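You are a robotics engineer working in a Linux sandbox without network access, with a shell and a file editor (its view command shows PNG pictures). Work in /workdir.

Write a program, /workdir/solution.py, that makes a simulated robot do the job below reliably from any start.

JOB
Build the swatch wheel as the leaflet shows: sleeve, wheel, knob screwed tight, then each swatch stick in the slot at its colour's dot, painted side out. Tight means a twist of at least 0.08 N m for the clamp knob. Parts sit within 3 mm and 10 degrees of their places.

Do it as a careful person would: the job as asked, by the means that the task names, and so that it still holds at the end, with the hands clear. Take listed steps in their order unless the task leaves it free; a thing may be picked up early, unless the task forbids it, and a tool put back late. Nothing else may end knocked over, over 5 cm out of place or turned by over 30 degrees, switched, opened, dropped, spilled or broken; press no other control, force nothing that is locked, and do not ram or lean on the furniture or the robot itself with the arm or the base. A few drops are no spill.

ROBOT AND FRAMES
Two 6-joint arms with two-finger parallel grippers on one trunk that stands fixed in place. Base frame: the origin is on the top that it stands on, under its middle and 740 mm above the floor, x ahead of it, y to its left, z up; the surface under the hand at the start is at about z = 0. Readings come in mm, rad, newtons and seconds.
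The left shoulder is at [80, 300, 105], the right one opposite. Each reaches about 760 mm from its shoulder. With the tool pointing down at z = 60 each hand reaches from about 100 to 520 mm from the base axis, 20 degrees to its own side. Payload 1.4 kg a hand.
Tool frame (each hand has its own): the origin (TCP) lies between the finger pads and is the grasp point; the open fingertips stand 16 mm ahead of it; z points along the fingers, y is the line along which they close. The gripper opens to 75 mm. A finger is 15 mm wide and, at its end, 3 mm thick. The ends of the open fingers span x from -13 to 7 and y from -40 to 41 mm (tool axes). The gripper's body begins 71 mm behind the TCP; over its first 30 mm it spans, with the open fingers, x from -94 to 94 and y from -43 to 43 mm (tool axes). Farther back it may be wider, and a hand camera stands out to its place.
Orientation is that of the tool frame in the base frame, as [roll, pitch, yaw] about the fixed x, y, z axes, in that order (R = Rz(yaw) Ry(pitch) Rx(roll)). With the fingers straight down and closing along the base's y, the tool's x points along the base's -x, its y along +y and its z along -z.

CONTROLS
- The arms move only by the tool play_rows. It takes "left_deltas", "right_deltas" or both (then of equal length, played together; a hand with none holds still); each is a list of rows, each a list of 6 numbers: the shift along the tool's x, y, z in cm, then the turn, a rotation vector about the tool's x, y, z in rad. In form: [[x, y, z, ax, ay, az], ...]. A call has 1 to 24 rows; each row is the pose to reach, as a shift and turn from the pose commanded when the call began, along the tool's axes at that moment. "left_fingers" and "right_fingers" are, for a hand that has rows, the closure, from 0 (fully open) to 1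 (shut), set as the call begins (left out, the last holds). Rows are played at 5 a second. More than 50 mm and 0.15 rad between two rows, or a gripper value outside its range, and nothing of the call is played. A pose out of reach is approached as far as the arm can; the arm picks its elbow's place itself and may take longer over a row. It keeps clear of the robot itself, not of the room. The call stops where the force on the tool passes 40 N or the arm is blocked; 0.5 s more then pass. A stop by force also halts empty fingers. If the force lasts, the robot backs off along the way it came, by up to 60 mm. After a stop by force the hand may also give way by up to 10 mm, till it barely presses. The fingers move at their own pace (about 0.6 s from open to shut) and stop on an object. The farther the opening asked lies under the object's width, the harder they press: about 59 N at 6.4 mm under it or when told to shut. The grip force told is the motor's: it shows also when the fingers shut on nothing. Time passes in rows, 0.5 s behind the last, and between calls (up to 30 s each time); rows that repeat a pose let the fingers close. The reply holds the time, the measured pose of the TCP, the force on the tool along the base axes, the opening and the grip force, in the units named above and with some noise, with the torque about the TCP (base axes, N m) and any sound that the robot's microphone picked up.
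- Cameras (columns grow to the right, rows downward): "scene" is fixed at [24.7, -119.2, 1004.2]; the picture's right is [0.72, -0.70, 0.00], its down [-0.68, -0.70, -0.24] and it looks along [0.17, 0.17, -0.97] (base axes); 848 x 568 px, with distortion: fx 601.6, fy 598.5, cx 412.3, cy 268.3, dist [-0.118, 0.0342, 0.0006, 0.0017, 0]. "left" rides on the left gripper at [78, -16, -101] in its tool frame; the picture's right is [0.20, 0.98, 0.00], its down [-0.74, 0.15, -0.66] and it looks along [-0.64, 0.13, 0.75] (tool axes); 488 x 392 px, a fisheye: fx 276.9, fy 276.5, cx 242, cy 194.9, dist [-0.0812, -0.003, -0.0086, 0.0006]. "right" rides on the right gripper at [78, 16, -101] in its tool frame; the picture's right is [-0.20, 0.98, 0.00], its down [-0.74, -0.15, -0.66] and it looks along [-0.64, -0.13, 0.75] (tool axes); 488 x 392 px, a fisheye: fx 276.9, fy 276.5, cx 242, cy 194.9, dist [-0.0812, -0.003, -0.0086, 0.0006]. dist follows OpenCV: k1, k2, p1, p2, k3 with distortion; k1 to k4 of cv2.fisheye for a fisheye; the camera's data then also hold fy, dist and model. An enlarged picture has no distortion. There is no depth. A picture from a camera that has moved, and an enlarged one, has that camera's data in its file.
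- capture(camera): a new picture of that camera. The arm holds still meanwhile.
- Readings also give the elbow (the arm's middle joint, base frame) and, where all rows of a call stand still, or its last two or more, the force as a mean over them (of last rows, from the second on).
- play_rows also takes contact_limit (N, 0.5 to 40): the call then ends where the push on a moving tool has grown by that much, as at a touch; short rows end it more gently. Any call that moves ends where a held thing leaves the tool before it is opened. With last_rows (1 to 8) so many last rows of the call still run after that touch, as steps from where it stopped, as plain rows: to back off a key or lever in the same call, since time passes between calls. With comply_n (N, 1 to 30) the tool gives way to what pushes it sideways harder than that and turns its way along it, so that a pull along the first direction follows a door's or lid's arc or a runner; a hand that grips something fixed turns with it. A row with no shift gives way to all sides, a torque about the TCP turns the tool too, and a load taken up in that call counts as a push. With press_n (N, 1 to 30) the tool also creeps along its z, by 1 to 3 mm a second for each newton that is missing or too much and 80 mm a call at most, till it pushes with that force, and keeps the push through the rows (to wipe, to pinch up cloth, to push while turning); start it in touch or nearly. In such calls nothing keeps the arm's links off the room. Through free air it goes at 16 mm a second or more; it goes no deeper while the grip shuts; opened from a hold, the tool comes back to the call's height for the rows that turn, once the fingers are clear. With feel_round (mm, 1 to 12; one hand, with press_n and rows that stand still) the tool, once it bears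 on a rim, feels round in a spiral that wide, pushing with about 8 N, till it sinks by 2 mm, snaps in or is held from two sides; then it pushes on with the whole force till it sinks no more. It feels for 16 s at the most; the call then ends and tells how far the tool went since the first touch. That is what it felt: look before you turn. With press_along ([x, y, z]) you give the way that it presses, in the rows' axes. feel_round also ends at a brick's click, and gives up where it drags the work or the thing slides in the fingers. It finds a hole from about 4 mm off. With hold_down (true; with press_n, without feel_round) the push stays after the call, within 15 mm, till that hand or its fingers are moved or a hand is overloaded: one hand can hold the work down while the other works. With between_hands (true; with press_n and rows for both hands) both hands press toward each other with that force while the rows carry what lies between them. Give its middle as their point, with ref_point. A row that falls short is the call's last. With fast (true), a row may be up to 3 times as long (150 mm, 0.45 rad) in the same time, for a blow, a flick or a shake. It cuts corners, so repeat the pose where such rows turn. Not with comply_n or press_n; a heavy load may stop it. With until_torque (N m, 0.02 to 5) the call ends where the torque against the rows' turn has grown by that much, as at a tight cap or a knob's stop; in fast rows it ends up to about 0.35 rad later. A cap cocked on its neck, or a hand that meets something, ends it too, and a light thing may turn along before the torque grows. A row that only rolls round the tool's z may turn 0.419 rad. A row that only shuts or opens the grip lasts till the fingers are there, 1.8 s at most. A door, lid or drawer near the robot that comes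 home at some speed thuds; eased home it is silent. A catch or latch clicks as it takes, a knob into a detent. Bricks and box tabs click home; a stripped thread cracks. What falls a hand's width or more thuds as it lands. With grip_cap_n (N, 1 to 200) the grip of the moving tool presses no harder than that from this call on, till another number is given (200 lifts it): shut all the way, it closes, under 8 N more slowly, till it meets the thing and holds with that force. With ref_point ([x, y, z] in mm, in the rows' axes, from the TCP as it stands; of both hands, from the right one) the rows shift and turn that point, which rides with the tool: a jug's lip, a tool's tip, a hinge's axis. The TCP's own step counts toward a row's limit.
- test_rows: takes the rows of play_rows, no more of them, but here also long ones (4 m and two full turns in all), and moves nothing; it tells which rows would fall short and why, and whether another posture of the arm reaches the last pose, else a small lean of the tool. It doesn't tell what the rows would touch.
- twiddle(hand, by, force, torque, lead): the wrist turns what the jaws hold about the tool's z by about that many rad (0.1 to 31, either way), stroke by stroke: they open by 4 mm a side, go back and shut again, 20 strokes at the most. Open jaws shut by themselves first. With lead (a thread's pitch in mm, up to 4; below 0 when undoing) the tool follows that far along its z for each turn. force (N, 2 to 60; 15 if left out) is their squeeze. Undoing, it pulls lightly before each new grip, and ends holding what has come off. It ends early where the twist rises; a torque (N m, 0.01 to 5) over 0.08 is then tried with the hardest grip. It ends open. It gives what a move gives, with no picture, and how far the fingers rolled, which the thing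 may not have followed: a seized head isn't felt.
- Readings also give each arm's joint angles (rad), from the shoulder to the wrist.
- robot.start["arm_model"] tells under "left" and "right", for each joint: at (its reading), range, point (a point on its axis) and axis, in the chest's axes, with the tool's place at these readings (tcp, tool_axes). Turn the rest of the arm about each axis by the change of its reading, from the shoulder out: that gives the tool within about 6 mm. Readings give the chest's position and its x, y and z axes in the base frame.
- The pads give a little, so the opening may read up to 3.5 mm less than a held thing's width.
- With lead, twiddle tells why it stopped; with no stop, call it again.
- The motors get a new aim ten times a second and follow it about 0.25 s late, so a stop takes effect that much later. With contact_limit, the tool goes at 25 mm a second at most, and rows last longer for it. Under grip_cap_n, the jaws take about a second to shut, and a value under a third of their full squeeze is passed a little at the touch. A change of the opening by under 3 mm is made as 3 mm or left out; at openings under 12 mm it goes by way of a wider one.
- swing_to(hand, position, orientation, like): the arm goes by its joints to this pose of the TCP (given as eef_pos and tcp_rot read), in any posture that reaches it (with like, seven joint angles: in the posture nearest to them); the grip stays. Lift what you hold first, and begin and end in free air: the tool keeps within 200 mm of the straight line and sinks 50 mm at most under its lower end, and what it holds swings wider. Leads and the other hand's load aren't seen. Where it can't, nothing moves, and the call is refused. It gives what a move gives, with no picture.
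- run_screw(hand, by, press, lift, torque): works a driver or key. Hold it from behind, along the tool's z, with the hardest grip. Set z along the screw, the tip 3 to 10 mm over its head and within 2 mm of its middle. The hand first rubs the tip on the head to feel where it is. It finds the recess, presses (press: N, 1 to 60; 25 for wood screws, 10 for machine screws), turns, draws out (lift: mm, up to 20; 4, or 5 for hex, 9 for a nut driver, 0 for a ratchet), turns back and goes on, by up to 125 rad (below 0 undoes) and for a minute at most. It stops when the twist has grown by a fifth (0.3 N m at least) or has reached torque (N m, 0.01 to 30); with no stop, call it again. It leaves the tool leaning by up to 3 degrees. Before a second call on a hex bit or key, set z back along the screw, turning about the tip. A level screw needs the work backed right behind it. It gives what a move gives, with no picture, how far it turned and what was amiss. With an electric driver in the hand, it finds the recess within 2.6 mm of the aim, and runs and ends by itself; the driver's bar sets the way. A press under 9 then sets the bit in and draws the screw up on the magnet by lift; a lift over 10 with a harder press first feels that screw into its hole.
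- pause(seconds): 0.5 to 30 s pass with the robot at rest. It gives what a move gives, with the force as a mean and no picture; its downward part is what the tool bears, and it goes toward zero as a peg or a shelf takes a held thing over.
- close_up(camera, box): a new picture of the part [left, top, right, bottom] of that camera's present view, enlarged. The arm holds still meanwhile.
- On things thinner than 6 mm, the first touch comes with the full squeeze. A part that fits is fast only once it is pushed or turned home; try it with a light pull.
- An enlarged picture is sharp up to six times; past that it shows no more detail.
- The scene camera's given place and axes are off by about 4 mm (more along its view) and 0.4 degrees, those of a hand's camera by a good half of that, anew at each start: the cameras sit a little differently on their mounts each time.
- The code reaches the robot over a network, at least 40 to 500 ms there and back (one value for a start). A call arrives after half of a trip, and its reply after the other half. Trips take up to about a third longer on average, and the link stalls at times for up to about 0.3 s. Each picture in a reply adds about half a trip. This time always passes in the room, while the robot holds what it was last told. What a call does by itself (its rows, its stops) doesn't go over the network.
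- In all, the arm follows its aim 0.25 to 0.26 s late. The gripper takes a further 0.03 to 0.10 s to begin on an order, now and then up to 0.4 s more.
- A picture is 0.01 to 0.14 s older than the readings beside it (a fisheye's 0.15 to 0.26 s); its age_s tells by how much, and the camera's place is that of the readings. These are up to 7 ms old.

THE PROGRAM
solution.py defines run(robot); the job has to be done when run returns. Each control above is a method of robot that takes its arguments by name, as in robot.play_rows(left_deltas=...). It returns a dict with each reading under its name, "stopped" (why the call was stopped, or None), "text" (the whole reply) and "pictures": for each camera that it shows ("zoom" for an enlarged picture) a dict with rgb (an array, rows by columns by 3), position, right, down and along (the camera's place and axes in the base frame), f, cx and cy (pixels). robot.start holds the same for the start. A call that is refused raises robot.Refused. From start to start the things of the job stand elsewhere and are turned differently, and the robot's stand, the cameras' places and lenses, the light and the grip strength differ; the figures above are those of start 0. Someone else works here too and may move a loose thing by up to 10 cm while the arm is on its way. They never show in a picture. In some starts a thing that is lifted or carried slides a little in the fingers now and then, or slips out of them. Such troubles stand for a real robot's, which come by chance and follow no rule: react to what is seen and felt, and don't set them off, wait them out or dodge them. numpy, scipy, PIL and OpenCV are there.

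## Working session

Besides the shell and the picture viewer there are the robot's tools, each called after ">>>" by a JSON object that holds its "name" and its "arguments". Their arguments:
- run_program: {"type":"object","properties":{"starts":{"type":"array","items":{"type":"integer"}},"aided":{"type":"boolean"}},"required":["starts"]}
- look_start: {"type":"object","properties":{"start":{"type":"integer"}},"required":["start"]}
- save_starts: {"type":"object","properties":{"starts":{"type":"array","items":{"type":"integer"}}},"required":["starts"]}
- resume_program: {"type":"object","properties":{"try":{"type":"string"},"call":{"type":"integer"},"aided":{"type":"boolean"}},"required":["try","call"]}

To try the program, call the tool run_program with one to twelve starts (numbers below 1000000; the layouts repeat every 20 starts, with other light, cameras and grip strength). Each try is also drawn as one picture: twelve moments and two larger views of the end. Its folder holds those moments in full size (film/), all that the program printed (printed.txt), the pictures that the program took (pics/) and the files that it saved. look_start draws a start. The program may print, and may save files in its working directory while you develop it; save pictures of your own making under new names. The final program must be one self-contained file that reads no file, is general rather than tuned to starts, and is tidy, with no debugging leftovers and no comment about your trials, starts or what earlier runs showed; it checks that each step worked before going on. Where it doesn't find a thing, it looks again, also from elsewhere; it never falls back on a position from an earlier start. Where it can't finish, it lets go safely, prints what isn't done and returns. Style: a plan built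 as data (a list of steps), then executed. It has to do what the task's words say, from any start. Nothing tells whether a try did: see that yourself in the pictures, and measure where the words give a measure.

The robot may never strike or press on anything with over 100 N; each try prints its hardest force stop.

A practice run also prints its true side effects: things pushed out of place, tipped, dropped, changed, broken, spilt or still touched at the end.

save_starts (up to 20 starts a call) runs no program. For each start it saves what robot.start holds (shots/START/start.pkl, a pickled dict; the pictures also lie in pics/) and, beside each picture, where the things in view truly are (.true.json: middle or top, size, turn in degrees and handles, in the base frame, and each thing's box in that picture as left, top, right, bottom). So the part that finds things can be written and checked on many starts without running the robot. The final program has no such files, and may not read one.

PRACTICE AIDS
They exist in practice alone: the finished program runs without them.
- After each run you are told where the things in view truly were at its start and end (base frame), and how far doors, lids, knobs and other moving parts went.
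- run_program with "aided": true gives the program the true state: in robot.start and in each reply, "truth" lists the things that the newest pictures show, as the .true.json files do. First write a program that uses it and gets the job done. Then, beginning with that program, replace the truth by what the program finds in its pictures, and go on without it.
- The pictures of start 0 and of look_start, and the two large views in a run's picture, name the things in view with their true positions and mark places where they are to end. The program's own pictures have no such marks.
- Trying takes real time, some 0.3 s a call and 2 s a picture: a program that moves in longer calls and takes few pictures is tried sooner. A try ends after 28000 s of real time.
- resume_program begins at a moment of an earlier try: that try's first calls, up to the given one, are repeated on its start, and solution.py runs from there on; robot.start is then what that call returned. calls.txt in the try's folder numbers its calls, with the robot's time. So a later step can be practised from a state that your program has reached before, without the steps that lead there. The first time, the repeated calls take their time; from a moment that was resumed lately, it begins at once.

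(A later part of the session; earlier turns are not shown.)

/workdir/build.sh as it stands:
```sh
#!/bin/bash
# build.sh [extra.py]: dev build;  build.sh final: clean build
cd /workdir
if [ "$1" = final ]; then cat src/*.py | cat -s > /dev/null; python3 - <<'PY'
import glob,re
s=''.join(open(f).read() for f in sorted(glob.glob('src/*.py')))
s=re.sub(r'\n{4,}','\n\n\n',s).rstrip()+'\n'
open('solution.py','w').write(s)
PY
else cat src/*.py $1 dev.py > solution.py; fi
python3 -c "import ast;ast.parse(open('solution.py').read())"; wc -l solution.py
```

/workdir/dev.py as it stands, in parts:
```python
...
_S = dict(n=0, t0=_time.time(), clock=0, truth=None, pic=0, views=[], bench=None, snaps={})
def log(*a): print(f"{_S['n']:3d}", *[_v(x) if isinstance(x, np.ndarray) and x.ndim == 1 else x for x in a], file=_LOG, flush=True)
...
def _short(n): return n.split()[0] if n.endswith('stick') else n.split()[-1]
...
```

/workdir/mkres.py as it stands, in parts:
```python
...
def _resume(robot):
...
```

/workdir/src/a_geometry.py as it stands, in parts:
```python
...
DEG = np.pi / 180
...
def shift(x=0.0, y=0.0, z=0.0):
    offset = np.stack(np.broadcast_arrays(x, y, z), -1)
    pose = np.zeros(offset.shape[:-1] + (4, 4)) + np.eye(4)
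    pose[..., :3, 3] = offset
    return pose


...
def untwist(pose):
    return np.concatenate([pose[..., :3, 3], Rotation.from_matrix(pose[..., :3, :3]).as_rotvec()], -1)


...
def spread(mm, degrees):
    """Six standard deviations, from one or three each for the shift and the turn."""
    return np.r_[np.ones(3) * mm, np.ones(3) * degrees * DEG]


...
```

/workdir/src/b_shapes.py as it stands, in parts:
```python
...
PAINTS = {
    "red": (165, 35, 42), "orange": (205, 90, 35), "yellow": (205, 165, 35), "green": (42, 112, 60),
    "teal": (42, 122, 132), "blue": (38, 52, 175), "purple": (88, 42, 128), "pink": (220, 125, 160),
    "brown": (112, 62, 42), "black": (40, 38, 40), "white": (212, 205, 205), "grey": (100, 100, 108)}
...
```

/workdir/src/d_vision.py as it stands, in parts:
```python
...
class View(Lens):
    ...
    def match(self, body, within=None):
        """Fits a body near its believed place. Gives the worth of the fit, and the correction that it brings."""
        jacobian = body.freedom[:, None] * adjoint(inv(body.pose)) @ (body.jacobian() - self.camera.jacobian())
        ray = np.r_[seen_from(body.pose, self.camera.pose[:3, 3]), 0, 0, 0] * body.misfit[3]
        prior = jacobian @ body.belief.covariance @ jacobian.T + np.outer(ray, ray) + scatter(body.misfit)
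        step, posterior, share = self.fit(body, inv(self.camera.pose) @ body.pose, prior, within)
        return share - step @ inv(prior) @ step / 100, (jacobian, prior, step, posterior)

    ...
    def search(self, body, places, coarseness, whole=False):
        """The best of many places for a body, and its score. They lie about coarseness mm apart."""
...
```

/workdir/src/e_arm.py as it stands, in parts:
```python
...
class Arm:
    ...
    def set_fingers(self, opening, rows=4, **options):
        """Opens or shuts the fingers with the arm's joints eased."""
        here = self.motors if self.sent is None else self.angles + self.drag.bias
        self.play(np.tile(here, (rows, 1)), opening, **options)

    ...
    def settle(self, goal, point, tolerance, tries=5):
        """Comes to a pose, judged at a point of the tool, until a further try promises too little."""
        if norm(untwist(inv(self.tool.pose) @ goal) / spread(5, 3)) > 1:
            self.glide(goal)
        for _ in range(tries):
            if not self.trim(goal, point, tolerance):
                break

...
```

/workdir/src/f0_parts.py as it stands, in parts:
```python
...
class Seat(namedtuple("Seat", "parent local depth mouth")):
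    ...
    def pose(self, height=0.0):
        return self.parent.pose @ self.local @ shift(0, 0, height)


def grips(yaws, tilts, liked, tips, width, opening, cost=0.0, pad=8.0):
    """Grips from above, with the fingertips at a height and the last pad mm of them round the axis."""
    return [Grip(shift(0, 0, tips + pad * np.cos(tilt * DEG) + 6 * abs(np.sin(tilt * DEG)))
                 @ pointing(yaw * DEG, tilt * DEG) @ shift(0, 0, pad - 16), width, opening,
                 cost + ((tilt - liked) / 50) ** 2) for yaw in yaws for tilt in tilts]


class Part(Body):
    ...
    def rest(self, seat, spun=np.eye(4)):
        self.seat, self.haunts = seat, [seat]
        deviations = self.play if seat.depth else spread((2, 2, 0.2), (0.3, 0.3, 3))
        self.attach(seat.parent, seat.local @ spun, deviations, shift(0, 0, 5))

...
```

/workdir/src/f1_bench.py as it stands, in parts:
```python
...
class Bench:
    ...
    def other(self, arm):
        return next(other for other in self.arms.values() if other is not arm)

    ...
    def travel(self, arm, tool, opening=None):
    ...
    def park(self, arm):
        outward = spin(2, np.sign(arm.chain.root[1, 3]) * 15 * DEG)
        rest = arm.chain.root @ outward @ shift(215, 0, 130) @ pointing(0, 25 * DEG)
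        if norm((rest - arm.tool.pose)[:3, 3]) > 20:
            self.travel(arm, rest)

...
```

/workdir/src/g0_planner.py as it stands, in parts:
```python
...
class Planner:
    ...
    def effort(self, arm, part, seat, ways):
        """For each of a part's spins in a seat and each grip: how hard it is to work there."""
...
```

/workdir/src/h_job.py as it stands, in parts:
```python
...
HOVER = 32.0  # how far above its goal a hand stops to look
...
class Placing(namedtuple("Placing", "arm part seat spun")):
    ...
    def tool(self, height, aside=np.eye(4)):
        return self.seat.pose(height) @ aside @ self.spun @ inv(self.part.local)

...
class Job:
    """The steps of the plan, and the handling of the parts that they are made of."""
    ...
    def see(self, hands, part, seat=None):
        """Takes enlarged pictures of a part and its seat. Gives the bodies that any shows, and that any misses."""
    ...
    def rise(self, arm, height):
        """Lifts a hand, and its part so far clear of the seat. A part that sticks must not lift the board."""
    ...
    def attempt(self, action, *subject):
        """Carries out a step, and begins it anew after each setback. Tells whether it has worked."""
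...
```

```bash
mkdir -p /workdir/tmp && cd /workdir && cat > tmp/lean.py <<'E'
import numpy as np
# end truths of run 029: wheel (x,y,yaw), then the sticks red..grey
R={211:((295,30,-90),[(233,30),(241,-1),(265,-23),(295,-34),(325,-21),(351,-2),(360,30),(351,63),(325,81),(295,95),(263,86),(239,63)]),
212:((295,30,-91),[(232,30),(241,-1),(265,-22),(295,-36),(327,-27),(351,-3),(360,29),(352,62),(326,82),(295,95),(266,81),(244,60)]),
213:((295,30,-90),[(231,30),(242,0),(263,-24),(294,-33),(324,-22),(346,0),(354,30),(351,62),(325,82),(295,95),(265,81),(243,60)]),
214:((295,30,-93),[(233,33),(240,2),(262,-20),(292,-31),(322,-22),(348,-3),(354,28),(348,58),(329,83),(298,91),(268,83),(240,65)]),
215:((295,30,-92),[(233,32),(237,0),(260,-25),(292,-30),(322,-23),(348,-3),(354,28),(347,57),(327,80),(297,89),(267,82),(240,65)]),
216:((295,30,-91),[(233,31),(240,-1),(264,-21),(294,-29),(324,-22),(346,0),(355,29),(352,62),(326,81),(296,95),(266,82),(244,61)])}
allr=[]
for k,(w,s) in R.items():
    d=np.array(s,float)-w[:2]; a=np.radians(180+30*np.arange(12)+w[2]+90)
    r=d[:,0]*np.cos(a)+d[:,1]*np.sin(a); t=-d[:,0]*np.sin(a)+d[:,1]*np.cos(a)
    print(k,np.round(r-62,1)); print('   t',np.round(t,1)); allr+=list(r-62)
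allr=np.array(allr)
print(np.histogram(allr,np.arange(-4.25,4.5,0.5))[0])
for lo,hi in((-5,-1.7),(-1.7,1.7),(1.7,5)):
    m=(allr>lo)&(allr<hi); print(m.sum(),allr[m].mean().round(2),allr[m].std().round(2))
E
python3 tmp/lean.py; cat dev.py | cut -c1-200 | head -120
```

```text
211 [ 0.   0.3 -1.1  2.  -2.8  2.5  3.   3.  -2.8  3.   2.5  3. ]
   t [ 0.  -0.2  0.5  0.   0.5  0.3  0.   0.6 -0.5  0.  -0.3 -0.6]
212 [ 1.   0.3 -2.   4.   3.4  3.   3.   3.4 -1.5  3.  -3.3 -2.8]
   t [1.1 0.9 1.1 1.2 0.4 0.6 0.1 0.4 0.2 1.1 0.6 0.6]
213 [ 2.  -1.1  0.8  1.  -2.5 -2.8 -3.   2.5 -2.   3.  -2.8 -2. ]
   t [ 0.  -0.5 -0.7 -1.  -0.9 -0.5  0.  -0.3  0.   0.   0.5  0. ]
214 [ 0.1 -0.3 -2.1 -0.9 -3.4  0.4 -3.  -2.1  1.  -0.9 -2.5  3.2]
   t [ 0.2 -0.  -0.4  0.2  0.4  1.2  1.1  0.9  0.4  0.2 -0.   0.6]
215 [ 0.   3.3  3.2 -1.9 -2.5  0.4 -3.  -3.4 -2.6 -3.  -2.9  3.2]
   t [ 0.2 -0.7 -0.5 -0.9 -1.   0.1  0.1 -0.6 -0.6  0.1  0.3 -0.5]
216 [ 0.   1.1 -2.3 -3.  -2.5 -2.8 -2.   3.4 -2.3  3.  -2.5 -2.3]
   t [ 0.1  0.4 -0.3  0.   0.2  0.6  0.   0.4 -0.3  0.1  0.2 -0.3]
[ 0  3 12  9  7  1  4  1  4  4  5  0  2  3 12  4  1]
31 -2.61 0.44
19 0.03 0.78
22 2.97 0.44

def tilt_of(pose): return np.arccos(np.clip(pose[..., 2, 2], -1, 1))


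# ======================================================================================= dev only
import warnings as _w; _w.simplefilter('ignore', UserWarning)
import os as _os, pickle as _pickle, time as _time
np.set_printoptions(precision=2, suppress=True, linewidth=220)
_LOG = open('log.txt', 'w')
_S = dict(n=0, t0=_time.time(), clock=0, truth=None, pic=0, views=[], bench=None, snaps={})
def log(*a): print(f"{_S['n']:3d}", *[_v(x) if isinstance(x, np.ndarray) and x.ndim == 1 else x for x in a], file=_LOG, flush=True)
def _v(x): return '[' + ' '.join(f'{a:.1f}' for a in x) + ']'
def _brief(T): return _v(np.r_[T[:3, 3], np.degrees(Rotation.from_matrix(T[:3, :3]).as_euler('xyz'))])
def _short(n): return n.split()[0] if n.endswith('stick') else n.split()[-1]
def _truth(*names): return ' '.join(f"T{t['centre']}/{t['yaw']:.0f}/{t.get('tilt')}".replace('.0', '') for n in names for t in _S['truth'] or [] if _short(t['name']) == n)
def _track():
    last = _S.setdefault('last', {}); held = _S.setdefault('handled', set())
    now = {a.held.name for a in _S['bench'].arms.values() if a.held}; held |= now
    for t in _S['truth']:
        n = _short(t['name']); c = np.array(t['centre'])
        if n in last and n not in held and norm(c - last[n]) > 3.5: log('MOVED', n, last[n], c, t['yaw'], t.get('tilt'))
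        last[n] = c
        if n not in now: held.discard(n)
def _snapshot(b):
    nodes = b.belief.nodes
    ix = lambda n: None if n is None else nodes.index(n)
    return dict(cov=b.belief.covariance.astype(np.float64), nodes=[(ix(n.parent), n.local) for n in nodes],
                parts={k: (p.grip and tuple(p.grip), p.seat and (ix(p.seat.parent), *p.seat[1:])) for k, p in b.parts.items()},
                haunts={k: [(ix(t.parent), *t[1:]) for t in p.haunts] for k, p in b.parts.items()}, leaflet=b.leaflet,
                ghosts=[None if t.known else t.last_points for t in b.things],
                arms={s: dict(angles=a.chain.angles, errors=a.chain.errors, cast=a.cast, width=a.width, held=ix(a.held),
                              sent=a.sent, opening=a.opening) for s, a in b.arms.items()})
def _restore(b, s):
    nodes = b.belief.nodes; b.belief.covariance = s['cov'].copy()
    for n, (p, l) in zip(nodes, s['nodes']): n.parent, n.local = (None if p is None else nodes[p]), l
    for k, (g, t) in s.get('parts', {}).items(): b.parts[k].grip, b.parts[k].seat = g and Grip(*g), t and Seat(nodes[t[0]], *t[1:])
    for k, p in b.parts.items():
        ts = s['haunts'][k] if 'haunts' in s else [t for t in [s.get('last', {}).get(k)] if t]; p.haunts = [Seat(nodes[t[0]], *t[1:]) for t in ts]
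    b.leaflet = s.get('leaflet', b.board.pose[0, 3] + 129 if b.board.known else np.inf)
    for t, g in zip(b.things, s.get('ghosts', [])):
        if g is not None: t.last_points = g
    for k, d in s['arms'].items():
        a = b.arms[k]; a.chain.angles, a.chain.errors, a.cast, a.readings[k + '_width'] = d['angles'], d['errors'], d['cast'], d['width']
        a.held = None if d['held'] is None else nodes[d['held']]; a.sent, a.opening = d['sent'], d['opening']
def _off(arm):
    p = _S.get('placing')
    if p and p.arm is arm and arm.held is p.part and p.seat.parent.known:
        o = untwist(inv(p.seat.pose() @ p.spun) @ p.part.pose) / spread(1, 1)
        if norm(o[:2]) < 15: return ['off', o]
    return []
def _flush():
    for v in _S['views']:
        if getattr(v, 'im', None) is not None: cv2.imwrite(f'v{v.no:03d}.jpg', v.im, [1, 80])
    _S['views'] = []
def _wrap(cls, name):
    def deco(f):
        old = getattr(cls, name); setattr(cls, name, lambda *a, **k: f(old, *a, **k))
    return deco
@_wrap(Bench, '__init__')
def _(old, self, robot):
    old(self, robot); _S['bench'] = self
@_wrap(Arm, 'call')
def _(old, self, control, *aa, **k):
    _S['n'] += 1
    try: r = old(self, control, *aa, **k)
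    except Setback as e:
        log('REFUSED', e); raise
    if control == 'play_rows': _S.setdefault('moves', []).append((_S['n'], self.side, _S.get('mode'), self.held and self.held.name, aa[0], self.motors, self.angles, self.drag.state.copy()))
    _S['clock'] = r.get('clock', _S['clock'])
    if r.get('truth'): _S['truth'] = r['truth']; _track()
    if control in ('capture', 'close_up'):
        _S['snaps'][_S['n']] = (self.side, _snapshot(_S['bench']), {a: (cv2.imencode('.png', b)[1] if a == 'rgb' else b) for a, b in list(r['pictures'].values())[0].items()})
        _pickle.dump(_S['snaps'].pop(_S['n']), open(f"s{_S['n']:03d}.pkl", 'wb'))
        log(self.side[0], 'PIC', k.get('box', ''))
    else:
        t = r['text']; extra = [l for l in t.split('\n') if any(w in l.lower() for w in ('sound', 'short', 'left the', 'slid', 'slip', 'heard', 'micro'))]
        log(self.side[0], control[:5], len(k.get(self.side + '_deltas', [])), _brief(self.tool.pose), 'w', self.width, 'F', _v(r[self.side + '_contact_force']), *(['T', r[self.side + '_torque'], 'G', 
        if control not in ('play_rows', 'swing_to'): log(' | '.join(l for l in t.split('\n') if not l.startswith(('left_', 'right_', 'chest'))))
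    return r
@_wrap(View, '__init__')
def _(old, self, *a):
    old(self, *a); _flush(); self.no = _S['n']; _S['views'].append(self)
    self.im = cv2.resize(self.rgb.clip(0, 255).astype(np.uint8)[:, :, ::-1], None, fx=2, fy=2, interpolation=cv2.INTER_CUBIC)
@_wrap(View, 'fit')
def _(old, self, body, guess, prior, *a):
    r = old(self, body, guess, prior, *a); self.last = (guess, prior, *r); return r
@_wrap(View, 'observe')
def _(old, self, body, *a, **k):
    ok = old(self, body, *a, **k); guess, prior, step, post, share = self.last
    T = guess @ twist(step); E = self.visible(body, T)
    if len(E) >= 12 or body.name not in ('rack', 'board', 'foot', 'wheel'):
        log('  ', 'ok' if ok else 'FAIL', body.name, f'n{len(E)} s{share:.2f} x{step @ inv(prior) @ step:.0f}', _v(step / spread(1, 1)))
    for u in self.pixels(apply(T, E[:, 0])):
        cv2.circle(self.im, tuple(np.round(((u + .5) * 2 - .5) * 8).astype(int)), 8, (0, 255, 255) if ok else (255, 0, 255), -1, cv2.LINE_AA, 3)
    return ok
@_wrap(View, 'search')
def _(old, self, body, places, *c):
    t = _time.time(); p, s = old(self, body, places, *c)
    log('      search', body.name, len(places), f'score {s:.2f}', None if p is None else _brief(p), f'{_time.time()-t:.1f}s'); return p, s
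@_wrap(Planner, 'choose_grip')
def _(old, self, part, goal):
    t = _time.time(); r = old(self, part, goal); T = part.pose @ r[1] @ r[2].pose
    log('PLAN grip', part.name, r[0].side, 'open', r[2].opening, 'q', np.degrees(r[0].aim(T)).round(), 'tilt', round(180 - np.degrees(tilt_of(T))), f'{_time.time()-t:.1f}s'); return r
@_wrap(Planner, 'choose_seat')
def _(old, self, arm, part, goal):
    t = _time.time(); r = old(self, arm, part, goal)
    if not r: log('PLAN seat NONE'); return r
    T = r[0].pose() @ r[1] @ inv(part.local); _S['placing'] = Placing(arm, part, *r)
    log('PLAN seat', r[0].parent.name, 'goal' if r[0] is goal else 'SPARE', _brief(r[0].pose()), 'q', np.degrees(arm.aim(T)).round(), f'{_time.time()-t:.1f}s'); return r
@_wrap(Setback, '__init__')
def _(old, self, *a):
    old(self, *a); log('SETBACK', str(self)[:110])
@_wrap(Job, 'attempt')
def _(old, self, action, *subject):
    if action.__name__ == 'fit' and self.bench.parts[subject[0]].seat is self.goals[subject[0]]: return old(self, action, *subject)
    log('=====', action.__name__, *subject)
    def traced(*a):
        try: return action(*a)
        except Setback: raise
        except Exception:
```

```bash
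cd /workdir && ls runs | tail -22 && grep -n "===== fit" runs/028_start209/log.txt | head -20 && awk '/===== fit teal/,/===== fit grey/' runs/028_start209/log.txt | cut -c1-190 | head -120
```

```text
025_start106
025_start107
025_start108
026_start200
026_start201
026_start202
026_start203
026_start204
026_start205
027_start201
028_start201
028_start206
028_start207
028_start208
028_start209
028_start210
029_start211
029_start212
029_start213
029_start214
029_start215
029_start216
56: 18 ===== fit sleeve
112: 45 ===== fit wheel
164: 69 ===== fit knob
347:184 ===== fit pink
404:211 ===== fit purple
526:269 ===== fit blue
635:320 ===== fit teal
752:370 ===== fit grey
811:395 ===== fit white
869:423 ===== fit black
925:450 ===== fit brown
1035:497 ===== fit green
1090:522 ===== fit yellow
1147:548 ===== fit orange
1203:576 ===== fit red
320 ===== fit teal
320 PLAN grip teal left open 22 q [-19.0 -28.0 122.0 73.0 22.0 70.0] tilt 24 0.5s
321 r play_ 13 [272.4 -354.5 239.6 180.0 24.7 166.1] w 22.1 F [2.0 0.6 2.4] 
322 l play_ 8 [213.7 224.9 107.1 -179.7 23.6 91.5] w 21.4 F [1.4 -1.0 1.1] 
323 l PIC [171, 0, 365, 193]
323    ok rack n58 s1.00 x2 [-0.8 -0.6 -0.6 -0.2 0.1 -0.1]
323    ok foot n18 s0.94 x1 [-0.0 0.3 -0.5 0.0 0.0 0.0]
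323    FAIL teal n69 s0.41 x5 [-1.2 0.3 -0.5 1.3 7.0 -3.0]
324 l play_ 8 [214.8 223.6 75.1 179.3 24.0 90.8] w 21.4 F [0.3 0.3 0.9] 
325 l play_ 2 [210.0 224.7 70.5 -179.4 23.8 92.1] w 21.4 F [0.9 0.0 0.7] 
326 l play_ 2 [211.7 224.2 72.0 -179.9 23.9 91.6] w 21.4 F [-1.2 0.1 -2.2] 
327 l PIC [160, 0, 395, 234]
327    ok rack n64 s0.98 x1 [-0.2 0.1 -0.2 0.0 0.0 -0.2]
327    ok foot n44 s0.95 x7 [0.6 -1.1 1.5 -0.2 0.1 0.2]
327    ok teal n94 s0.66 x9 [-2.0 0.3 -0.6 1.0 7.3 -1.3]
328 l play_ 2 [212.2 225.0 72.1 179.7 23.7 90.9] w 21.4 F [0.9 -0.2 0.3] 
329 l play_ 4 [212.1 225.8 72.1 179.8 23.7 91.2] w 2.3 F [-0.9 -1.0 1.7] T [0.02, 0.01, 0.03] G 59.2 
330 l play_ 4 [212.9 226.9 85.7 179.8 23.9 91.2] w 2.3 F [-1.1 -0.6 -1.7] 
331 l play_ 3 [211.6 227.1 105.9 179.8 23.7 91.2] w 2.3 F [-1.2 0.7 -2.4] 
331 PLAN seat wheel SPARE [286.4 -27.7 76.4 -0.0 -0.2 -88.4] q [-60.0 22.0 59.0 82.0 -19.0 -57.0] 0.4s
332 l play_ 17 [286.1 -20.3 205.3 -179.9 22.2 -178.5] w 2.3 F [-0.5 -0.2 -0.7] off [-7.0 0.1 65.1 -0.4 0.1 -0.1] 
333 r play_ 11 [319.8 -239.8 229.1 -179.7 41.4 -121.1] w 74.9 F [0.4 -0.2 1.0] 
334 r PIC [295, 46, 439, 190]
334    ok wheel n310 s0.91 x2 [-1.5 0.2 0.0 0.1 0.0 0.3]
334    ok foot n92 s0.90 x1 [0.0 0.8 -0.6 0.1 0.1 -0.2]
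334    ok rack n50 s0.96 x1 [0.2 -0.1 -0.4 0.1 0.0 0.2]
335 l PIC [198, 0, 430, 232]
335    ok wheel n281 s0.99 x2 [0.8 -0.3 0.6 -0.1 -0.0 0.1]
335    ok rack n45 s0.99 x0 [-0.0 0.1 -0.1 0.0 0.0 0.0]
335    ok rack n12 s1.00 x0 [-0.3 -0.1 0.0 -0.0 0.0 -0.0]
335    ok teal n110 s0.89 x2 [0.8 -0.4 0.4 -1.0 -0.2 -3.2]
335    ok teal n118 s0.86 x1 [0.1 0.0 0.4 0.1 -0.2 -1.3]
336 l play_ 11 [286.6 -25.8 152.9 180.0 23.5 -178.0] w 2.3 F [2.4 -3.2 1.3] off [-1.5 1.5 13.1 -0.1 -0.1 0.2] 
337 l play_ 2 [285.5 -26.1 154.2 -179.4 23.4 -177.5] w 2.3 F [0.6 -0.3 0.3] off [-0.6 0.3 14.4 -0.2 -0.6 0.5] 
338 r PIC [307, 36, 428, 157]
338    ok wheel n295 s0.92 x6 [0.6 -0.4 -0.0 0.1 0.0 0.0]
338    ok foot n92 s0.88 x3 [0.3 0.4 -0.4 0.1 0.1 -0.1]
338    ok rack n50 s0.95 x3 [-0.6 -0.3 -0.3 0.0 -0.0 -0.0]
339 l PIC [210, 0, 446, 236]
339    ok wheel n277 s0.98 x1 [0.0 0.4 0.3 0.2 -0.1 -0.0]
339    ok rack n90 s0.97 x1 [-0.7 -0.3 0.0 -0.0 0.0 -0.1]
339    ok rack n15 s0.87 x1 [-0.3 -0.3 -0.1 -0.0 0.0 -0.0]
339    ok teal n106 s0.90 x3 [1.1 -0.1 0.2 -0.5 -0.1 2.5]
339    ok teal n118 s0.70 x2 [-0.3 0.0 0.1 -0.0 0.4 -0.6]
340 l play_ 4 [286.4 -27.4 144.7 179.3 22.6 -177.9] w 2.3 F [-0.9 0.0 1.0] off [-0.8 0.0 4.8 -1.3 0.6 0.6] 
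341 l play_ 2 [285.9 -28.0 138.8 180.0 23.8 -178.1] w 2.3 F [1.7 -3.7 1.6] off [0.5 0.9 -1.0 -0.0 -0.0 0.2] 
342 l play_ 4 [285.9 -28.0 138.9 180.0 23.8 -178.1] w 22.4 F [-0.4 0.0 -0.8] 
343 l play_ 6 [286.9 -26.2 179.2 -179.6 24.2 -177.9] w 22.4 F [-0.2 0.7 0.0] 
344 r PIC [307, 30, 428, 151]
344    ok wheel n276 s0.91 x3 [0.6 -0.4 0.1 0.0 0.0 0.5]
344    ok foot n92 s0.87 x2 [0.2 0.1 -0.3 0.1 0.1 -0.1]
344    ok rack n50 s0.94 x5 [-0.7 -0.2 -0.3 0.0 0.0 -0.0]
345 l PIC [216, 0, 437, 221]
345    ok wheel n267 s0.98 x1 [-0.4 -0.1 0.0 -0.1 0.0 0.2]
345    ok rack n98 s0.79 x6 [-0.5 0.2 -0.9 0.2 0.0 -0.5]
345    ok teal n122 s0.94 x3 [0.9 0.5 0.5 0.1 -4.9 -2.0]
345    ok teal n102 s0.71 x15 [0.9 -0.2 0.1 0.4 1.2 11.1]
345 released teal [1.1 0.4 0.3 0.3 -3.7 1.6] wheelspin 2.0 
345 PLAN grip teal right open 22 q [57.0 8.0 79.0 74.0 29.0 51.0] tilt 32 0.0s
346 l play_ 12 [266.7 355.4 238.1 179.8 24.4 -165.0] w 22.4 F [2.4 -0.5 0.8] 
347 r play_ 11 [288.4 -21.6 171.2 -179.3 31.0 -177.0] w 21.4 F [2.2 3.0 1.4] 
348 r PIC [180, 0, 431, 251]
348    ok wheel n247 s0.99 x5 [1.1 0.5 1.2 0.2 -0.1 -0.3]
348    ok teal n104 s0.94 x8 [-0.3 0.2 -0.4 0.0 -1.0 -5.0]
349 r play_ 7 [286.4 -24.9 139.6 -179.7 32.2 -177.7] w 21.4 F [0.7 1.3 1.5] 
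350 r play_ 2 [286.0 -26.3 141.2 -179.8 32.5 -177.8] w 21.4 F [0.2 -0.3 -0.6] 
351 r play_ 2 [286.2 -27.6 140.0 -178.8 32.4 -176.5] w 21.4 F [-0.4 -0.1 -0.6] 
352 r PIC [191, 0, 462, 270]
352    ok wheel n281 s0.98 x1 [-0.4 -0.4 0.1 0.0 0.1 -0.0]
352    ok rack n17 s0.98 x2 [-0.4 0.4 -0.3 0.0 0.1 0.1]
352    ok foot n12 s1.00 x0 [0.0 0.2 -0.1 -0.0 -0.0 0.0]
352    ok teal n106 s0.76 x5 [-0.2 -0.0 -0.0 -0.0 -0.8 -3.1]
353 r play_ 4 [286.3 -27.3 140.2 -178.9 32.4 -176.6] w 2.3 F [-1.0 -1.2 -0.2] T [0.02, 0.02, -0.03] G 60.4 
354 r play_ 4 [287.7 -25.7 156.1 -179.3 32.6 -176.9] w 2.3 F [-1.8 -1.7 -2.0] 
355 r play_ 3 [287.0 -26.5 174.6 -179.1 32.6 -176.6] w 2.3 F [-0.4 -3.1 -2.3] 
355 PLAN seat wheel goal [318.0 -18.0 76.4 -0.1 -0.1 -57.7] q [49.0 5.0 85.0 59.0 10.0 18.0] 0.0s
356 r play_ 6 [315.5 -20.8 200.1 -179.4 31.5 -148.0] w 2.3 F [-0.6 0.3 0.0] off [1.7 -3.0 60.3 -0.5 -0.4 -0.6] 
357 l play_ 11 [355.8 184.4 242.3 -179.8 33.2 121.6] w 74.9 F [-1.4 0.9 -2.4] 
358 l PIC [26, 0, 228, 202]
358    ok wheel n289 s0.98 x5 [-0.4 0.5 -0.5 0.0 0.1 0.5]
358    ok foot n28 s0.96 x1 [0.2 -0.1 0.2 0.0 0.0 0.0]
358    ok rack n20 s1.00 x4 [-1.0 -0.2 -0.4 0.0 0.1 -0.0]
358    ok rack n62 s1.00 x10 [1.6 -0.2 1.0 0.1 -0.1 -0.2]
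359 r PIC [189, 0, 421, 232]
359    ok wheel n254 s0.97 x9 [0.1 -0.9 0.3 -0.3 -0.0 0.7]
359    ok rack n31 s1.00 x8 [-1.6 -0.9 -0.1 -0.0 0.0 -0.4]
359    ok teal n89 s0.88 x1 [0.9 0.1 -1.3 0.9 -0.2 0.1]
359    ok teal n91 s0.90 x3 [0.1 0.2 0.8 -0.2 -0.5 0.7]
360 r play_ 10 [319.3 -20.1 156.3 179.5 31.7 -147.9] w 2.3 F [1.4 1.8 1.9] off [2.3 1.1 16.5 0.4 -0.1 -0.2] 
361 r play_ 2 [318.3 -19.2 156.2 179.2 31.6 -147.5] w 2.3 F [-0.9 -1.2 0.3] off [0.8 0.6 16.4 0.3 0.2 0.3] 
362 l PIC [44, 0, 211, 166]
362    ok wheel n289 s0.97 x6 [0.1 0.0 0.1 0.0 0.1 0.5]
362    ok foot n28 s0.96 x1 [0.1 -0.0 0.1 0.1 0.0 0.0]
362    ok rack n20 s1.00 x1 [0.1 0.2 0.5 0.0 -0.0 0.1]
362    ok rack n63 s1.00 x1 [-0.3 0.1 0.1 0.1 -0.0 0.1]
363 r PIC [189, 0, 445, 255]
363    ok wheel n271 s0.96 x4 [-0.3 -0.2 0.0 -0.1 0.0 0.4]
363    ok rack n132 s0.99 x3 [-0.9 -0.3 -0.0 0.1 0.0 -0.3]
363    ok teal n87 s0.91 x5 [-0.2 -0.7 -0.3 -0.7 0.1 1.1]
363    ok teal n91 s0.81 x1 [0.1 0.1 0.1 0.0 -0.0 1.2]
364 r play_ 5 [319.7 -17.4 141.7 179.7 29.5 -147.2] w 2.3 F [-0.6 -0.8 0.9] off [0.4 -0.3 2.1 -2.2 -0.2 0.3] 
365 r play_ 2 [318.4 -18.2 138.5 179.2 31.7 -147.6] w 2.3 F [2.4 1.4 1.6] off [-0.1 0.7 -1.1 0.0 0.2 0.1] 
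365 CENTRE 2.4
366 r play_ 3 [315.4 -19.4 139.5 179.6 32.1 -147.2] w 2.3 F [1.6 1.0 1.7] off [-0.4 -2.1 -0.1 0.4 -0.1 0.3] 
367 r play_ 4 [315.5 -19.4 139.6 179.6 32.1 -147.3] w 22.1 F [-0.2 -0.9 -0.6] 
368 r play_ 6 [316.4 -18.5 177.4 179.6 32.3 -147.3] w 22.1 F [-1.8 -2.3 -2.4] 
369 l PIC [51, 0, 205, 153]
369    ok wheel n293 s0.97 x1 [0.4 0.7 0.2 0.1 -0.1 0.0]
369    ok foot n28 s0.96 x0 [-0.1 0.1 0.3 0.1 -0.0 0.0]
369    ok rack n20 s1.00 x0 [0.0 0.1 0.1 0.0 -0.0 0.0]
369    ok rack n64 s0.98 x2 [-0.4 0.1 -0.0 0.1 -0.0 0.1]
370 r PIC [187, 0, 429, 241]
370    ok wheel n249 s0.97 x1 [0.3 -0.1 0.1 -0.2 0.0 -0.2]
370    ok rack n63 s1.00 x1 [-0.4 -0.2 0.3 0.0 -0.0 -0.1]
370    ok teal n104 s0.87 x2 [-0.9 -0.3 0.5 0.3 4.5 -0.7]
370    ok teal n104 s0.84 x1 [0.4 -0.1 0.1 -0.7 -1.6 1.8]
370 released teal [-0.2 -0.5 0.3 -0.4 2.9 0.3] wheelspin 0.6 
370 ===== fit grey
```

```bash
cd /workdir && sed -n 120,200p dev.py | cut -c1-220; grep -l " T\[" runs/*/log.txt 2>/dev/null | head -40
```

```text
        except Exception:
            import traceback; log('CRASH', traceback.format_exc()); raise
    traced.__name__ = action.__name__
    r = old(self, traced, *subject)
    if not r: log('GIVEUP')
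    return r
@_wrap(Job, 'insert')
def _(old, self, placing, hands, aside):
    r = old(self, placing, hands, aside)
    if not r: log('BLOCKED', placing.part.name, len(hands))
    return r
@_wrap(Job, 'put')
def _(old, self, arm, goal):
    part = arm.held; old(self, arm, goal)
    log('released' if part.known else 'UNSEEN', part.name, *([untwist(inv(part.seat.pose()) @ part.pose) / spread(1, 1)] if part.known else []), 'wheelspin', round(untwist(self.bench.wheel.local)[5] / DEG, 1), _truth(par
@_wrap(Job, 'wind')
def _(old, self, arm, *a):
    r = old(self, arm, *a); b = self.bench; log('STROKED', r, round(b.parts['knob'].local[2, 3] - b.wheel.local[2, 3] - HUB_TOP, 1), _truth('knob', 'wheel', 'foot')); return r
@_wrap(Job, 'centre_wheel')
def _(old, self, p):
    a = untwist(self.bench.wheel.local)[5] / DEG
    if abs(a) > 1.5: log('CENTRE', round(a, 1))
    old(self, p)
@_wrap(Job, 'watch')
def _(old, self, p):
    r = old(self, p)
    if len(r) < 2: log('NOWATCHER')
    return r
@_wrap(Scout, 'unseen')
def _(old, self, parts):
    r = old(self, parts); log('INSPECTED, unseen:', [p.name for p in r]); return r
_lsa0 = linear_sum_assignment
def linear_sum_assignment(m):
    i, j = _lsa0(m); log('MISFIT', np.sqrt(m[i, j]), j.tolist()); return i, j
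@_wrap(Arm, 'steer')
def _(old, self, path, free, **k):
    _S['mode'] = 'free' if free else 'touch'
    try: old(self, path, free, **k)
    finally: _S['mode'] = None
if 'run' in globals():
    _run = run
    def run(robot):
        _pickle.dump({k: v for k, v in robot.start.items()}, open('start.pkl', 'wb'))
        try: _run(robot)
        except Exception:
            import traceback; log(traceback.format_exc()); print('CRASH', traceback.format_exc().strip().split('\n')[-1][:200])
        finally:
            _flush(); b = _S['bench']; log('clock', _S['clock'], 'real', round(_time.time() - _S['t0']), 'cpu', round(_time.process_time()))
            for s, a in b.arms.items(): log(s, 'errors', np.degrees(a.chain.errors), 'mount', untwist(inv(a.mount) @ a.camera.local) / spread(1, 1), 'base', untwist(inv(a.chain.root) @ a.chain.parent.local) / spread(1, 1
            log('TRUTH', *[f"{_short(t['name'])}:{t['centre']}/{t['yaw']:.0f}/{t.get('tilt')}".replace('.0', '').replace(' ', '') for t in _S['truth'] or []])
            for t in b.things: log(t.name, _brief(t.pose) if t.known and (t.parent is None or t.parent.local is not None) else None)
            _pickle.dump(_snapshot(b), open('end.pkl', 'wb')); _pickle.dump(_S.get('moves'), open('moves.pkl', 'wb'))

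_follow0 = follow_slide
def follow_slide(views, part):
    before = part.local; _follow0(views, part)
    if part.local is not before: log('   SLID', part.name, untwist(part.local @ inv(before)) / spread(1, 1))
runs/017_start22/log.txt
runs/017_start25/log.txt
runs/017_start27/log.txt
runs/017_start28/log.txt
runs/017_start30/log.txt
runs/017_start31/log.txt
runs/017_start32/log.txt
runs/017_start33/log.txt
runs/017_start34/log.txt
runs/017_start35/log.txt
runs/017_start36/log.txt
runs/017_start37/log.txt
runs/018_start25/log.txt
runs/018_start27/log.txt
runs/018_start30/log.txt
runs/018_start32/log.txt
runs/018_start36/log.txt
runs/018_start37/log.txt
runs/020_start30/log.txt
runs/021_start40/log.txt
runs/021_start41/log.txt
runs/021_start42/log.txt
runs/021_start43/log.txt
runs/021_start44/log.txt
runs/021_start45/log.txt
runs/023_start100/log.txt
runs/023_start101/log.txt
runs/023_start102/log.txt
runs/023_start103/log.txt
runs/023_start104/log.txt
runs/023_start105/log.txt
runs/023_start106/log.txt
runs/023_start107/log.txt
runs/024_start102/log.txt
runs/024_start104/log.txt
runs/024_start106/log.txt
runs/024_start108/log.txt
runs/024_start109/log.txt
runs/025_start106/log.txt
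runs/025_start107/log.txt
```

```bash
cd /workdir && cat > tmp/lean2.py <<'E'
import re,glob,sys,numpy as np
C="red orange yellow green teal blue purple pink brown black white grey".split()
nums=lambda s:[float(x) for x in re.findall(r'-?\d+\.?\d*',s)]
rows=[]
for f in sorted(sum([glob.glob(f'runs/{r}_*/log.txt') for r in sys.argv[1:]],[])):
    L=open(f).read().split('\n'); rel={}; goal=False; off=None; cen=False
    for i,l in enumerate(L):
        if 'PLAN seat' in l: goal=' goal' in l; cen=False
        if ' off [' in l: off=nums(l.split('off [')[1].split(']')[0]); F=nums(l.split(' F [')[1].split(']')[0])
        if 'CENTRE' in l: cen=True
        m=re.search(r'released (\w+) \[(.*?)\]',l)
        if m and m[1] in C and goal: rel[m[1]]=(nums(m[2]),off,cen)
    end={}
    for l in L[-22:]:
        m=re.match(r'\s*\d+ (\w+) \[(.*?)\]',l)
        if m and m[1] in C: end[m[1]]=nums(m[2])
    for c in C:
        if c in rel and c in end: rows.append((f[5:17],c,rel[c][0][4],end[c][4],rel[c][1][0],rel[c][1][4],rel[c][1][2],rel[c][2]))
a=np.array([r[2:] for r in rows],float); col=np.array([r[1] for r in rows])
print(len(a))
b=np.arange(-7.5,8,1)
print('release',np.histogram(a[:,0],b)[0]); print('end    ',np.histogram(a[:,1],b)[0])
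cl=lambda x:np.where(x>2.2,1,np.where(x<-2.2,-1,0))
print([[int(((cl(a[:,0])==i)&(cl(a[:,1])==j)).sum()) for j in(-1,0,1)] for i in(-1,0,1)])
for c in C: m=col==c; print(f'{c:7s}',np.round(a[m,0],0),np.round(a[m,1],0))
print('corr with off x, off lean, centre', np.corrcoef(a.T)[0].round(2)); print(a.mean(0).round(2),a.std(0).round(2))
E
python3 tmp/lean2.py 028 027 025 024
```

```text
77
release [ 0  0  3  4  1  5  3 20 17  8  7  6  2  1  0]
end     [ 0  0 12 14  9  2  0  5  5  2  1  0 18  7  2]
[[9, 0, 0], [23, 13, 15], [3, 0, 14]]
red     [1. 0. 1. 1. 0. 2.] [1. 1. 1. 2. 0. 2.]
orange  [ 1.  1.  1. -4. -2. -1.] [ 0.  0. -3. -5. -4. -2.]
yellow  [-0.  2.  0.  3. -2. -4.] [-3.  5.  4.  5. -5. -5.]
green   [ 1. -4.  1.  2.  2.  1.] [-5. -4.  5. -4. -4.  0.]
teal    [ 0. -2.  3.  2.  4.  3.  2.] [-0. -3.  5. -3.  6.  5. -3.]
blue    [ 0.  0.  0.  2. -5.  1.  0.] [ 0. -5. -3.  7. -4. -4. -5.]
purple  [ 0. -4.  1.  0. -5.  0.  0.] [ 0. -5.  5.  5. -4. -5.  5.]
pink    [-4.  0.  0.  0. -5. -0.] [-4.  6.  5.  7. -4. -4.]
brown   [4. 1. 2. 1. 4. 2.] [ 6.  5. -3. -3. -3. -2.]
black   [ 4. -2.  1. -2.  3.  2.] [ 6. -4. -4. -4. -5. -4.]
white   [ 3.  0.  1.  0.  5.  4. -1.] [ 3. -5.  5.  5.  5.  5. -5.]
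grey    [ 5.  0.  6. -0. -1.  4.  1.] [ 5.  6.  6. -6.  5.  5.  6.]
corr with off x, off lean, centre [ 1.    0.55 -0.1  -0.03 -0.11 -0.17]
[ 0.55  0.15 -0.09  0.02 -0.51  0.18] [2.31 4.33 0.53 0.14 0.62 0.39]
```

```bash
cd /workdir && cut -c1-220 mkres.py; cat ed.py; tail -42 runs/028_start209/log.txt | cut -c1-170; tail -3 runs/028_start209/calls.txt; ls runs/028_start209/s6*.pkl; for s in 201 206 207 208 209 210; do grep -E "^ *[0-9]+ (wheel|foot) \[" runs/028_start$s/log.txt; done
```

```text
# mkres.py TRY CALL body.py -> res.py : embeds the belief at that picture call
import sys,pickle,zlib,base64,numpy as np
d='/workdir/runs/'+sys.argv[1]; n=int(sys.argv[2])
st=pickle.load(open(d+'/start.pkl','rb')); st.pop('truth',None)
for p in st['pictures'].values(): p['rgb']=np.zeros_like(p['rgb'])
side,s,_=pickle.load(open(f'{d}/s{n:03d}.pkl','rb'))
blob=base64.b85encode(zlib.compress(pickle.dumps((st,s,n)))).decode()
open('/workdir/res.py','w').write(f'''
def _resume(robot):
    import pickle,zlib,base64,types
    st,s,n=pickle.loads(zlib.decompress(base64.b85decode({blob!r})))
    job=Job(types.SimpleNamespace(start=st)); b=job.bench; _restore(b,s); _S['n']=n
    for a in b.arms.values():
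        a.robot=robot; a.call('pause',seconds=0.5)
    for name,part in b.parts.items():
        g=job.goals[name]
        if part.seat and part.seat.parent is g.parent and np.allclose(part.seat.local,g.local): part.seat=g; part.haunts=[g]
    return job
'''+open(sys.argv[3]).read())
import glob
def sub(path, a, b, n=1):
    path=glob.glob('/workdir/src/'+path+'*')[0] if '.' not in path else '/workdir/'+path
    s=open(path).read(); assert a in s, (path,a); open(path,'w').write(s.replace(a,b,n))
def between(path, a, b, new):
    path=glob.glob('/workdir/src/'+path+'*')[0] if '.' not in path else '/workdir/'+path
    s=open(path).read(); i=s.index(a); j=s.index(b,i) if b else len(s); open(path,'w').write(s[:i]+new+s[j:])
603    ok green n103 s0.85 x1 [0.6 -0.0 -0.4 -0.4 -4.3 -0.5]
603    ok teal n103 s0.85 x2 [-0.9 0.0 0.6 0.1 5.5 -1.2]
603    ok blue n103 s0.77 x2 [0.2 0.3 0.2 0.1 -4.0 -2.1]
603    ok purple n105 s0.71 x2 [0.5 0.2 -0.2 0.5 -4.5 1.3]
603    ok black n120 s0.90 x3 [0.3 -0.2 -0.2 0.6 -5.0 3.0]
603    ok white n119 s0.98 x2 [-0.3 -0.3 -0.1 0.2 4.8 2.1]
603    ok grey n118 s0.81 x2 [-0.9 0.1 -0.6 -1.0 5.2 -1.4]
604 l play_ 11 [265.0 353.9 235.7 179.8 24.8 -165.8] w 74.9 F [-0.5 -0.1 -1.2] 
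605 r play_ 11 [234.0 -52.8 265.9 -179.4 26.5 -120.9] w 74.9 F [-1.4 -2.0 -3.4] 
606 r PIC [161, 0, 341, 180]
606    ok wheel n160 s0.96 x4 [-1.1 0.9 1.1 0.1 -0.1 0.2]
606    ok rack n129 s0.96 x2 [-0.5 0.3 -0.5 -0.0 0.1 -0.0]
606    ok foot n20 s0.75 x0 [-0.1 0.1 0.1 -0.0 -0.0 0.0]
606    ok orange n120 s0.91 x2 [0.1 -0.2 -0.5 0.6 -4.4 2.8]
606    ok pink n103 s0.88 x1 [0.4 0.2 -0.2 -0.4 -3.8 0.0]
606    ok brown n103 s0.87 x1 [0.3 0.1 -0.2 -0.1 -2.8 0.0]
606 INSPECTED, unseen: []
606 ===== withdraw
607 r play_ 11 [270.3 -354.7 241.0 -179.7 25.0 166.1] w 74.9 F [1.5 0.0 1.2] 
607 clock 996.8 real 1947 cpu 87
607 left errors [0.5 0.3 -0.3 4.3 0.6 -0.6] mount [0.3 -1.0 -4.7 0.0 -0.0 0.1] base [3.5 1.2 -4.3 0.2 -0.8 0.7]
607 right errors [0.2 0.8 -0.3 -0.2 -2.2 -2.9] mount [-1.0 -1.2 1.0 0.1 -0.1 0.1] base [-4.2 -1.9 2.2 -0.2 -1.2 0.3]
607 TRUTH
607 board [319.1 34.4 8.2 -0.0 0.0 1.0]
607 foot [284.4 34.2 7.4 -0.1 0.1 1.1]
607 rack [212.2 239.7 8.9 0.2 0.1 -178.9]
607 rack [219.4 -174.7 10.1 0.2 0.0 -179.0]
607 sleeve [285.0 34.7 22.8 0.8 -0.8 -13.9]
607 wheel [284.7 34.7 73.2 -0.1 -0.1 0.2]
607 knob [284.7 34.6 106.7 0.1 -0.3 1.1]
607 red [222.6 34.3 76.2 0.2 0.5 -180.0]
607 orange [230.8 3.3 76.2 0.7 -4.4 -149.3]
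607 yellow [253.7 -19.4 76.3 -0.3 -4.6 -120.1]
607 green [284.7 -27.7 76.3 -0.3 -4.4 -89.9]
607 teal [315.7 -18.5 76.6 0.0 5.3 -60.0]
607 blue [338.9 3.8 76.4 -0.0 -4.1 -30.2]
607 purple [347.1 35.2 76.2 0.3 -4.6 0.5]
607 pink [338.5 66.1 76.2 -0.6 -3.7 30.2]
607 brown [315.5 88.7 76.1 -0.3 -2.7 60.2]
607 black [284.5 97.1 76.1 0.5 -4.8 90.8]
607 white [253.8 88.1 76.0 0.2 4.9 120.7]
607 grey [231.5 65.3 76.1 -0.9 5.3 149.9]
605 993.1 s play_rows
606 993.2 s close_up
607 996.8 s play_rows
runs/028_start209/s600.pkl
runs/028_start209/s603.pkl
runs/028_start209/s606.pkl
573 foot [298.4 25.8 7.4 -0.1 0.1 -0.9]
573 wheel [298.4 26.0 73.0 -0.2 -0.2 -1.0]
578 foot [289.7 35.4 7.4 -0.1 0.1 0.4]
578 wheel [289.8 35.5 73.1 -0.1 -0.0 -1.3]
605 foot [309.9 24.8 7.5 -0.1 0.1 -0.8]
605 wheel [310.2 25.0 73.2 -0.0 -0.0 -0.6]
629 foot [310.2 23.5 7.5 -0.1 0.1 -0.5]
629 wheel [310.3 23.7 73.4 -0.0 -0.1 -0.2]
607 foot [284.4 34.2 7.4 -0.1 0.1 1.1]
607 wheel [284.7 34.7 73.2 -0.1 -0.1 0.2]
578 foot [298.7 30.9 7.3 -0.1 0.1 -0.2]
578 wheel [298.9 31.2 73.1 -0.1 -0.0 -1.4]
```

```bash
cd /workdir && cat > tmp/ex_str.py <<'E'

TOUCHES = grips((90, 270), range(-16, 41, 8), 16, 57, 3, 22)
def _lean(stick): return round(untwist(inv(stick.seat.pose()) @ stick.pose)[4] / DEG, 1)
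def _tr():
    out = []
    for t in _S['truth'] or []:
        n = _short(t['name'])
        if n in PAINTS: out.append(f"{n[:3]}:{norm(np.array(t['centre'][:2]) - (295, 30)) - 62:.0f}/{t['tilt']}")
        elif n == 'wheel': out.append(f"wheel:{t['yaw']}")
    return ' '.join(out)
def straighten(self, name, narrow, options):
    bench, stick, seat = self.bench, self.bench.parts[name], self.goals[name]
    costs = np.array([self.planner.effort(arm, stick, seat, TOUCHES)[0] + [g.cost for g in TOUCHES] for arm in self.planner.arms])
    k, g = np.unravel_index(np.argmin(costs), costs.shape)
    arm, grip = self.planner.arms[k], TOUCHES[g]
    log('===== TOUCH', name, arm.side, g, round(costs.min(), 2), narrow, options, 'lean', _lean(stick))
    bench.park(bench.other(arm))
    bench.travel(arm, shift(0, 0, HOVER) @ seat.pose() @ grip.pose, grip.opening)
    for tolerance in (1.0, 0.4):
        stick.rest(seat)
        self.see([arm], stick, seat)
        log('LEAN', _lean(stick), _tr())
        arm.settle(seat.pose() @ grip.pose, np.zeros(3), tolerance, 4)
    log('MISS', untwist(inv(seat.pose() @ grip.pose) @ arm.tool.pose) / spread(1, 1))
    arm.set_fingers(narrow, 8, **options)
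    stick.rest(seat); self.see([arm], stick, seat); log('NARROW', arm.width, _lean(stick), _tr())
    log('MISS', untwist(inv(seat.pose() @ grip.pose) @ arm.tool.pose) / spread(1, 1))
    arm.set_fingers(grip.opening)
    stick.rest(seat); self.see([arm], stick, seat); log('OPENED', _lean(stick), _tr())
    self.rise(arm, HOVER)
def run(robot):
    job = _resume(robot)
    for k, name in enumerate(("orange", "yellow", "green", "teal", "blue", "purple", "pink", "brown", "black", "white", "grey")):
        try: straighten(job, name, (6, 5)[k % 2], dict(grip_cap_n=(200, 200, 3, 3)[k % 4]))
        except Setback: pass
    job.attempt(Job.inspect)
    log('END', [_lean(s) for s in job.bench.sticks if s.known], _tr())
    job.attempt(Job.withdraw)
E
python3 mkres.py 028_start209 606 tmp/ex_str.py && ./build.sh res.py
```

```text
2168 solution.py
```

>>> {"name": "resume_program", "arguments": {"try": "028_start209", "call": 606, "aided": true}}

```text
start 209: the program ran to its end; ended at 1178 s after 131 calls; force stops 0; side effects: none; picture: runs/030_start209/film.png
truly, at the start (base frame, mm): spacer sleeve middle [367.0, -176.0, 33.0], turned 177.0 degrees; slotted wheel middle [365.0, 235.0, 25.0], turned -70.0 degrees; red swatch stick middle [227.0, 152.0, 45.0], turned -90.0 degrees; orange swatch stick middle [227.0, -160.0, 45.0], turned -90.0 degrees; yellow swatch stick middle [227.0, 288.0, 45.0], turned -90.0 degrees; green swatch stick middle [227.0, -228.0, 45.0], turned -90.0 degrees; teal swatch stick middle [227.0, 220.0, 45.0], turned -90.0 degrees; blue swatch stick middle [227.0, -92.0, 45.0], turned -90.0 degrees; purple swatch stick middle [227.0, -262.0, 45.0], turned -90.0 degrees; pink swatch stick middle [227.0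, 322.0, 45.0], turned -90.0 degrees; brown swatch stick middle [227.0, -194.0, 45.0], turned -90.0 degrees; black swatch stick middle [227.0, 254.0, 45.0], turned -90.0 degrees; white swatch stick middle [227.0, -126.0, 45.0], turned -90.0 degrees; grey swatch stick middle [227.0, 186.0, 45.0], turned -90.0 degrees; clamp knob middle [321.0, -226.0, 17.0], turned 82.0 degrees; green parts board middle [330.0, 30.0, 10.0], turned -90.0 degrees
truly, at the end (base frame, mm): spacer sleeve middle [295.0, 31.0, 47.0], turned 162.0 degrees; slotted wheel middle [295.0, 30.0, 89.0], turned -91.0 degrees; red swatch stick middle [233.0, 32.0, 112.0], turned -92.0 degrees; orange swatch stick middle [240.0, 0.0, 112.0], turned -61.0 degrees; yellow swatch stick middle [263.0, -23.0, 112.0], turned -31.0 degrees; green swatch stick middle [294.0, -35.0, 112.0], turned -1.0 degrees; teal swatch stick middle [327.0, -27.0, 112.0], turned 29.0 degrees; blue swatch stick middle [350.0, -2.0, 112.0], turned 59.0 degrees; purple swatch stick middle [355.0, 29.0, 112.0], turned 89.0 degrees; pink swatch stick middle [349.0, 60.0, 112.0], turned 119.0 degrees; brown swatch stick middle [327.0, 84.0, 112.0], turned 149.0 degrees; black swatch stick middle [296.0, 90.0, 112.0], turned 179.0 degrees; white swatch stick middle [264.0, 87.0, 112.0], turned -151.0 degrees; grey swatch stick middle [242.0, 62.0, 112.0], turned -121.0 degrees; clamp knob middle [295.0, 30.0, 114.0], turned 113.0 degrees; swatch wheel foot middle [295.0, 30.0, 63.0], turned -90.0 degrees
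```

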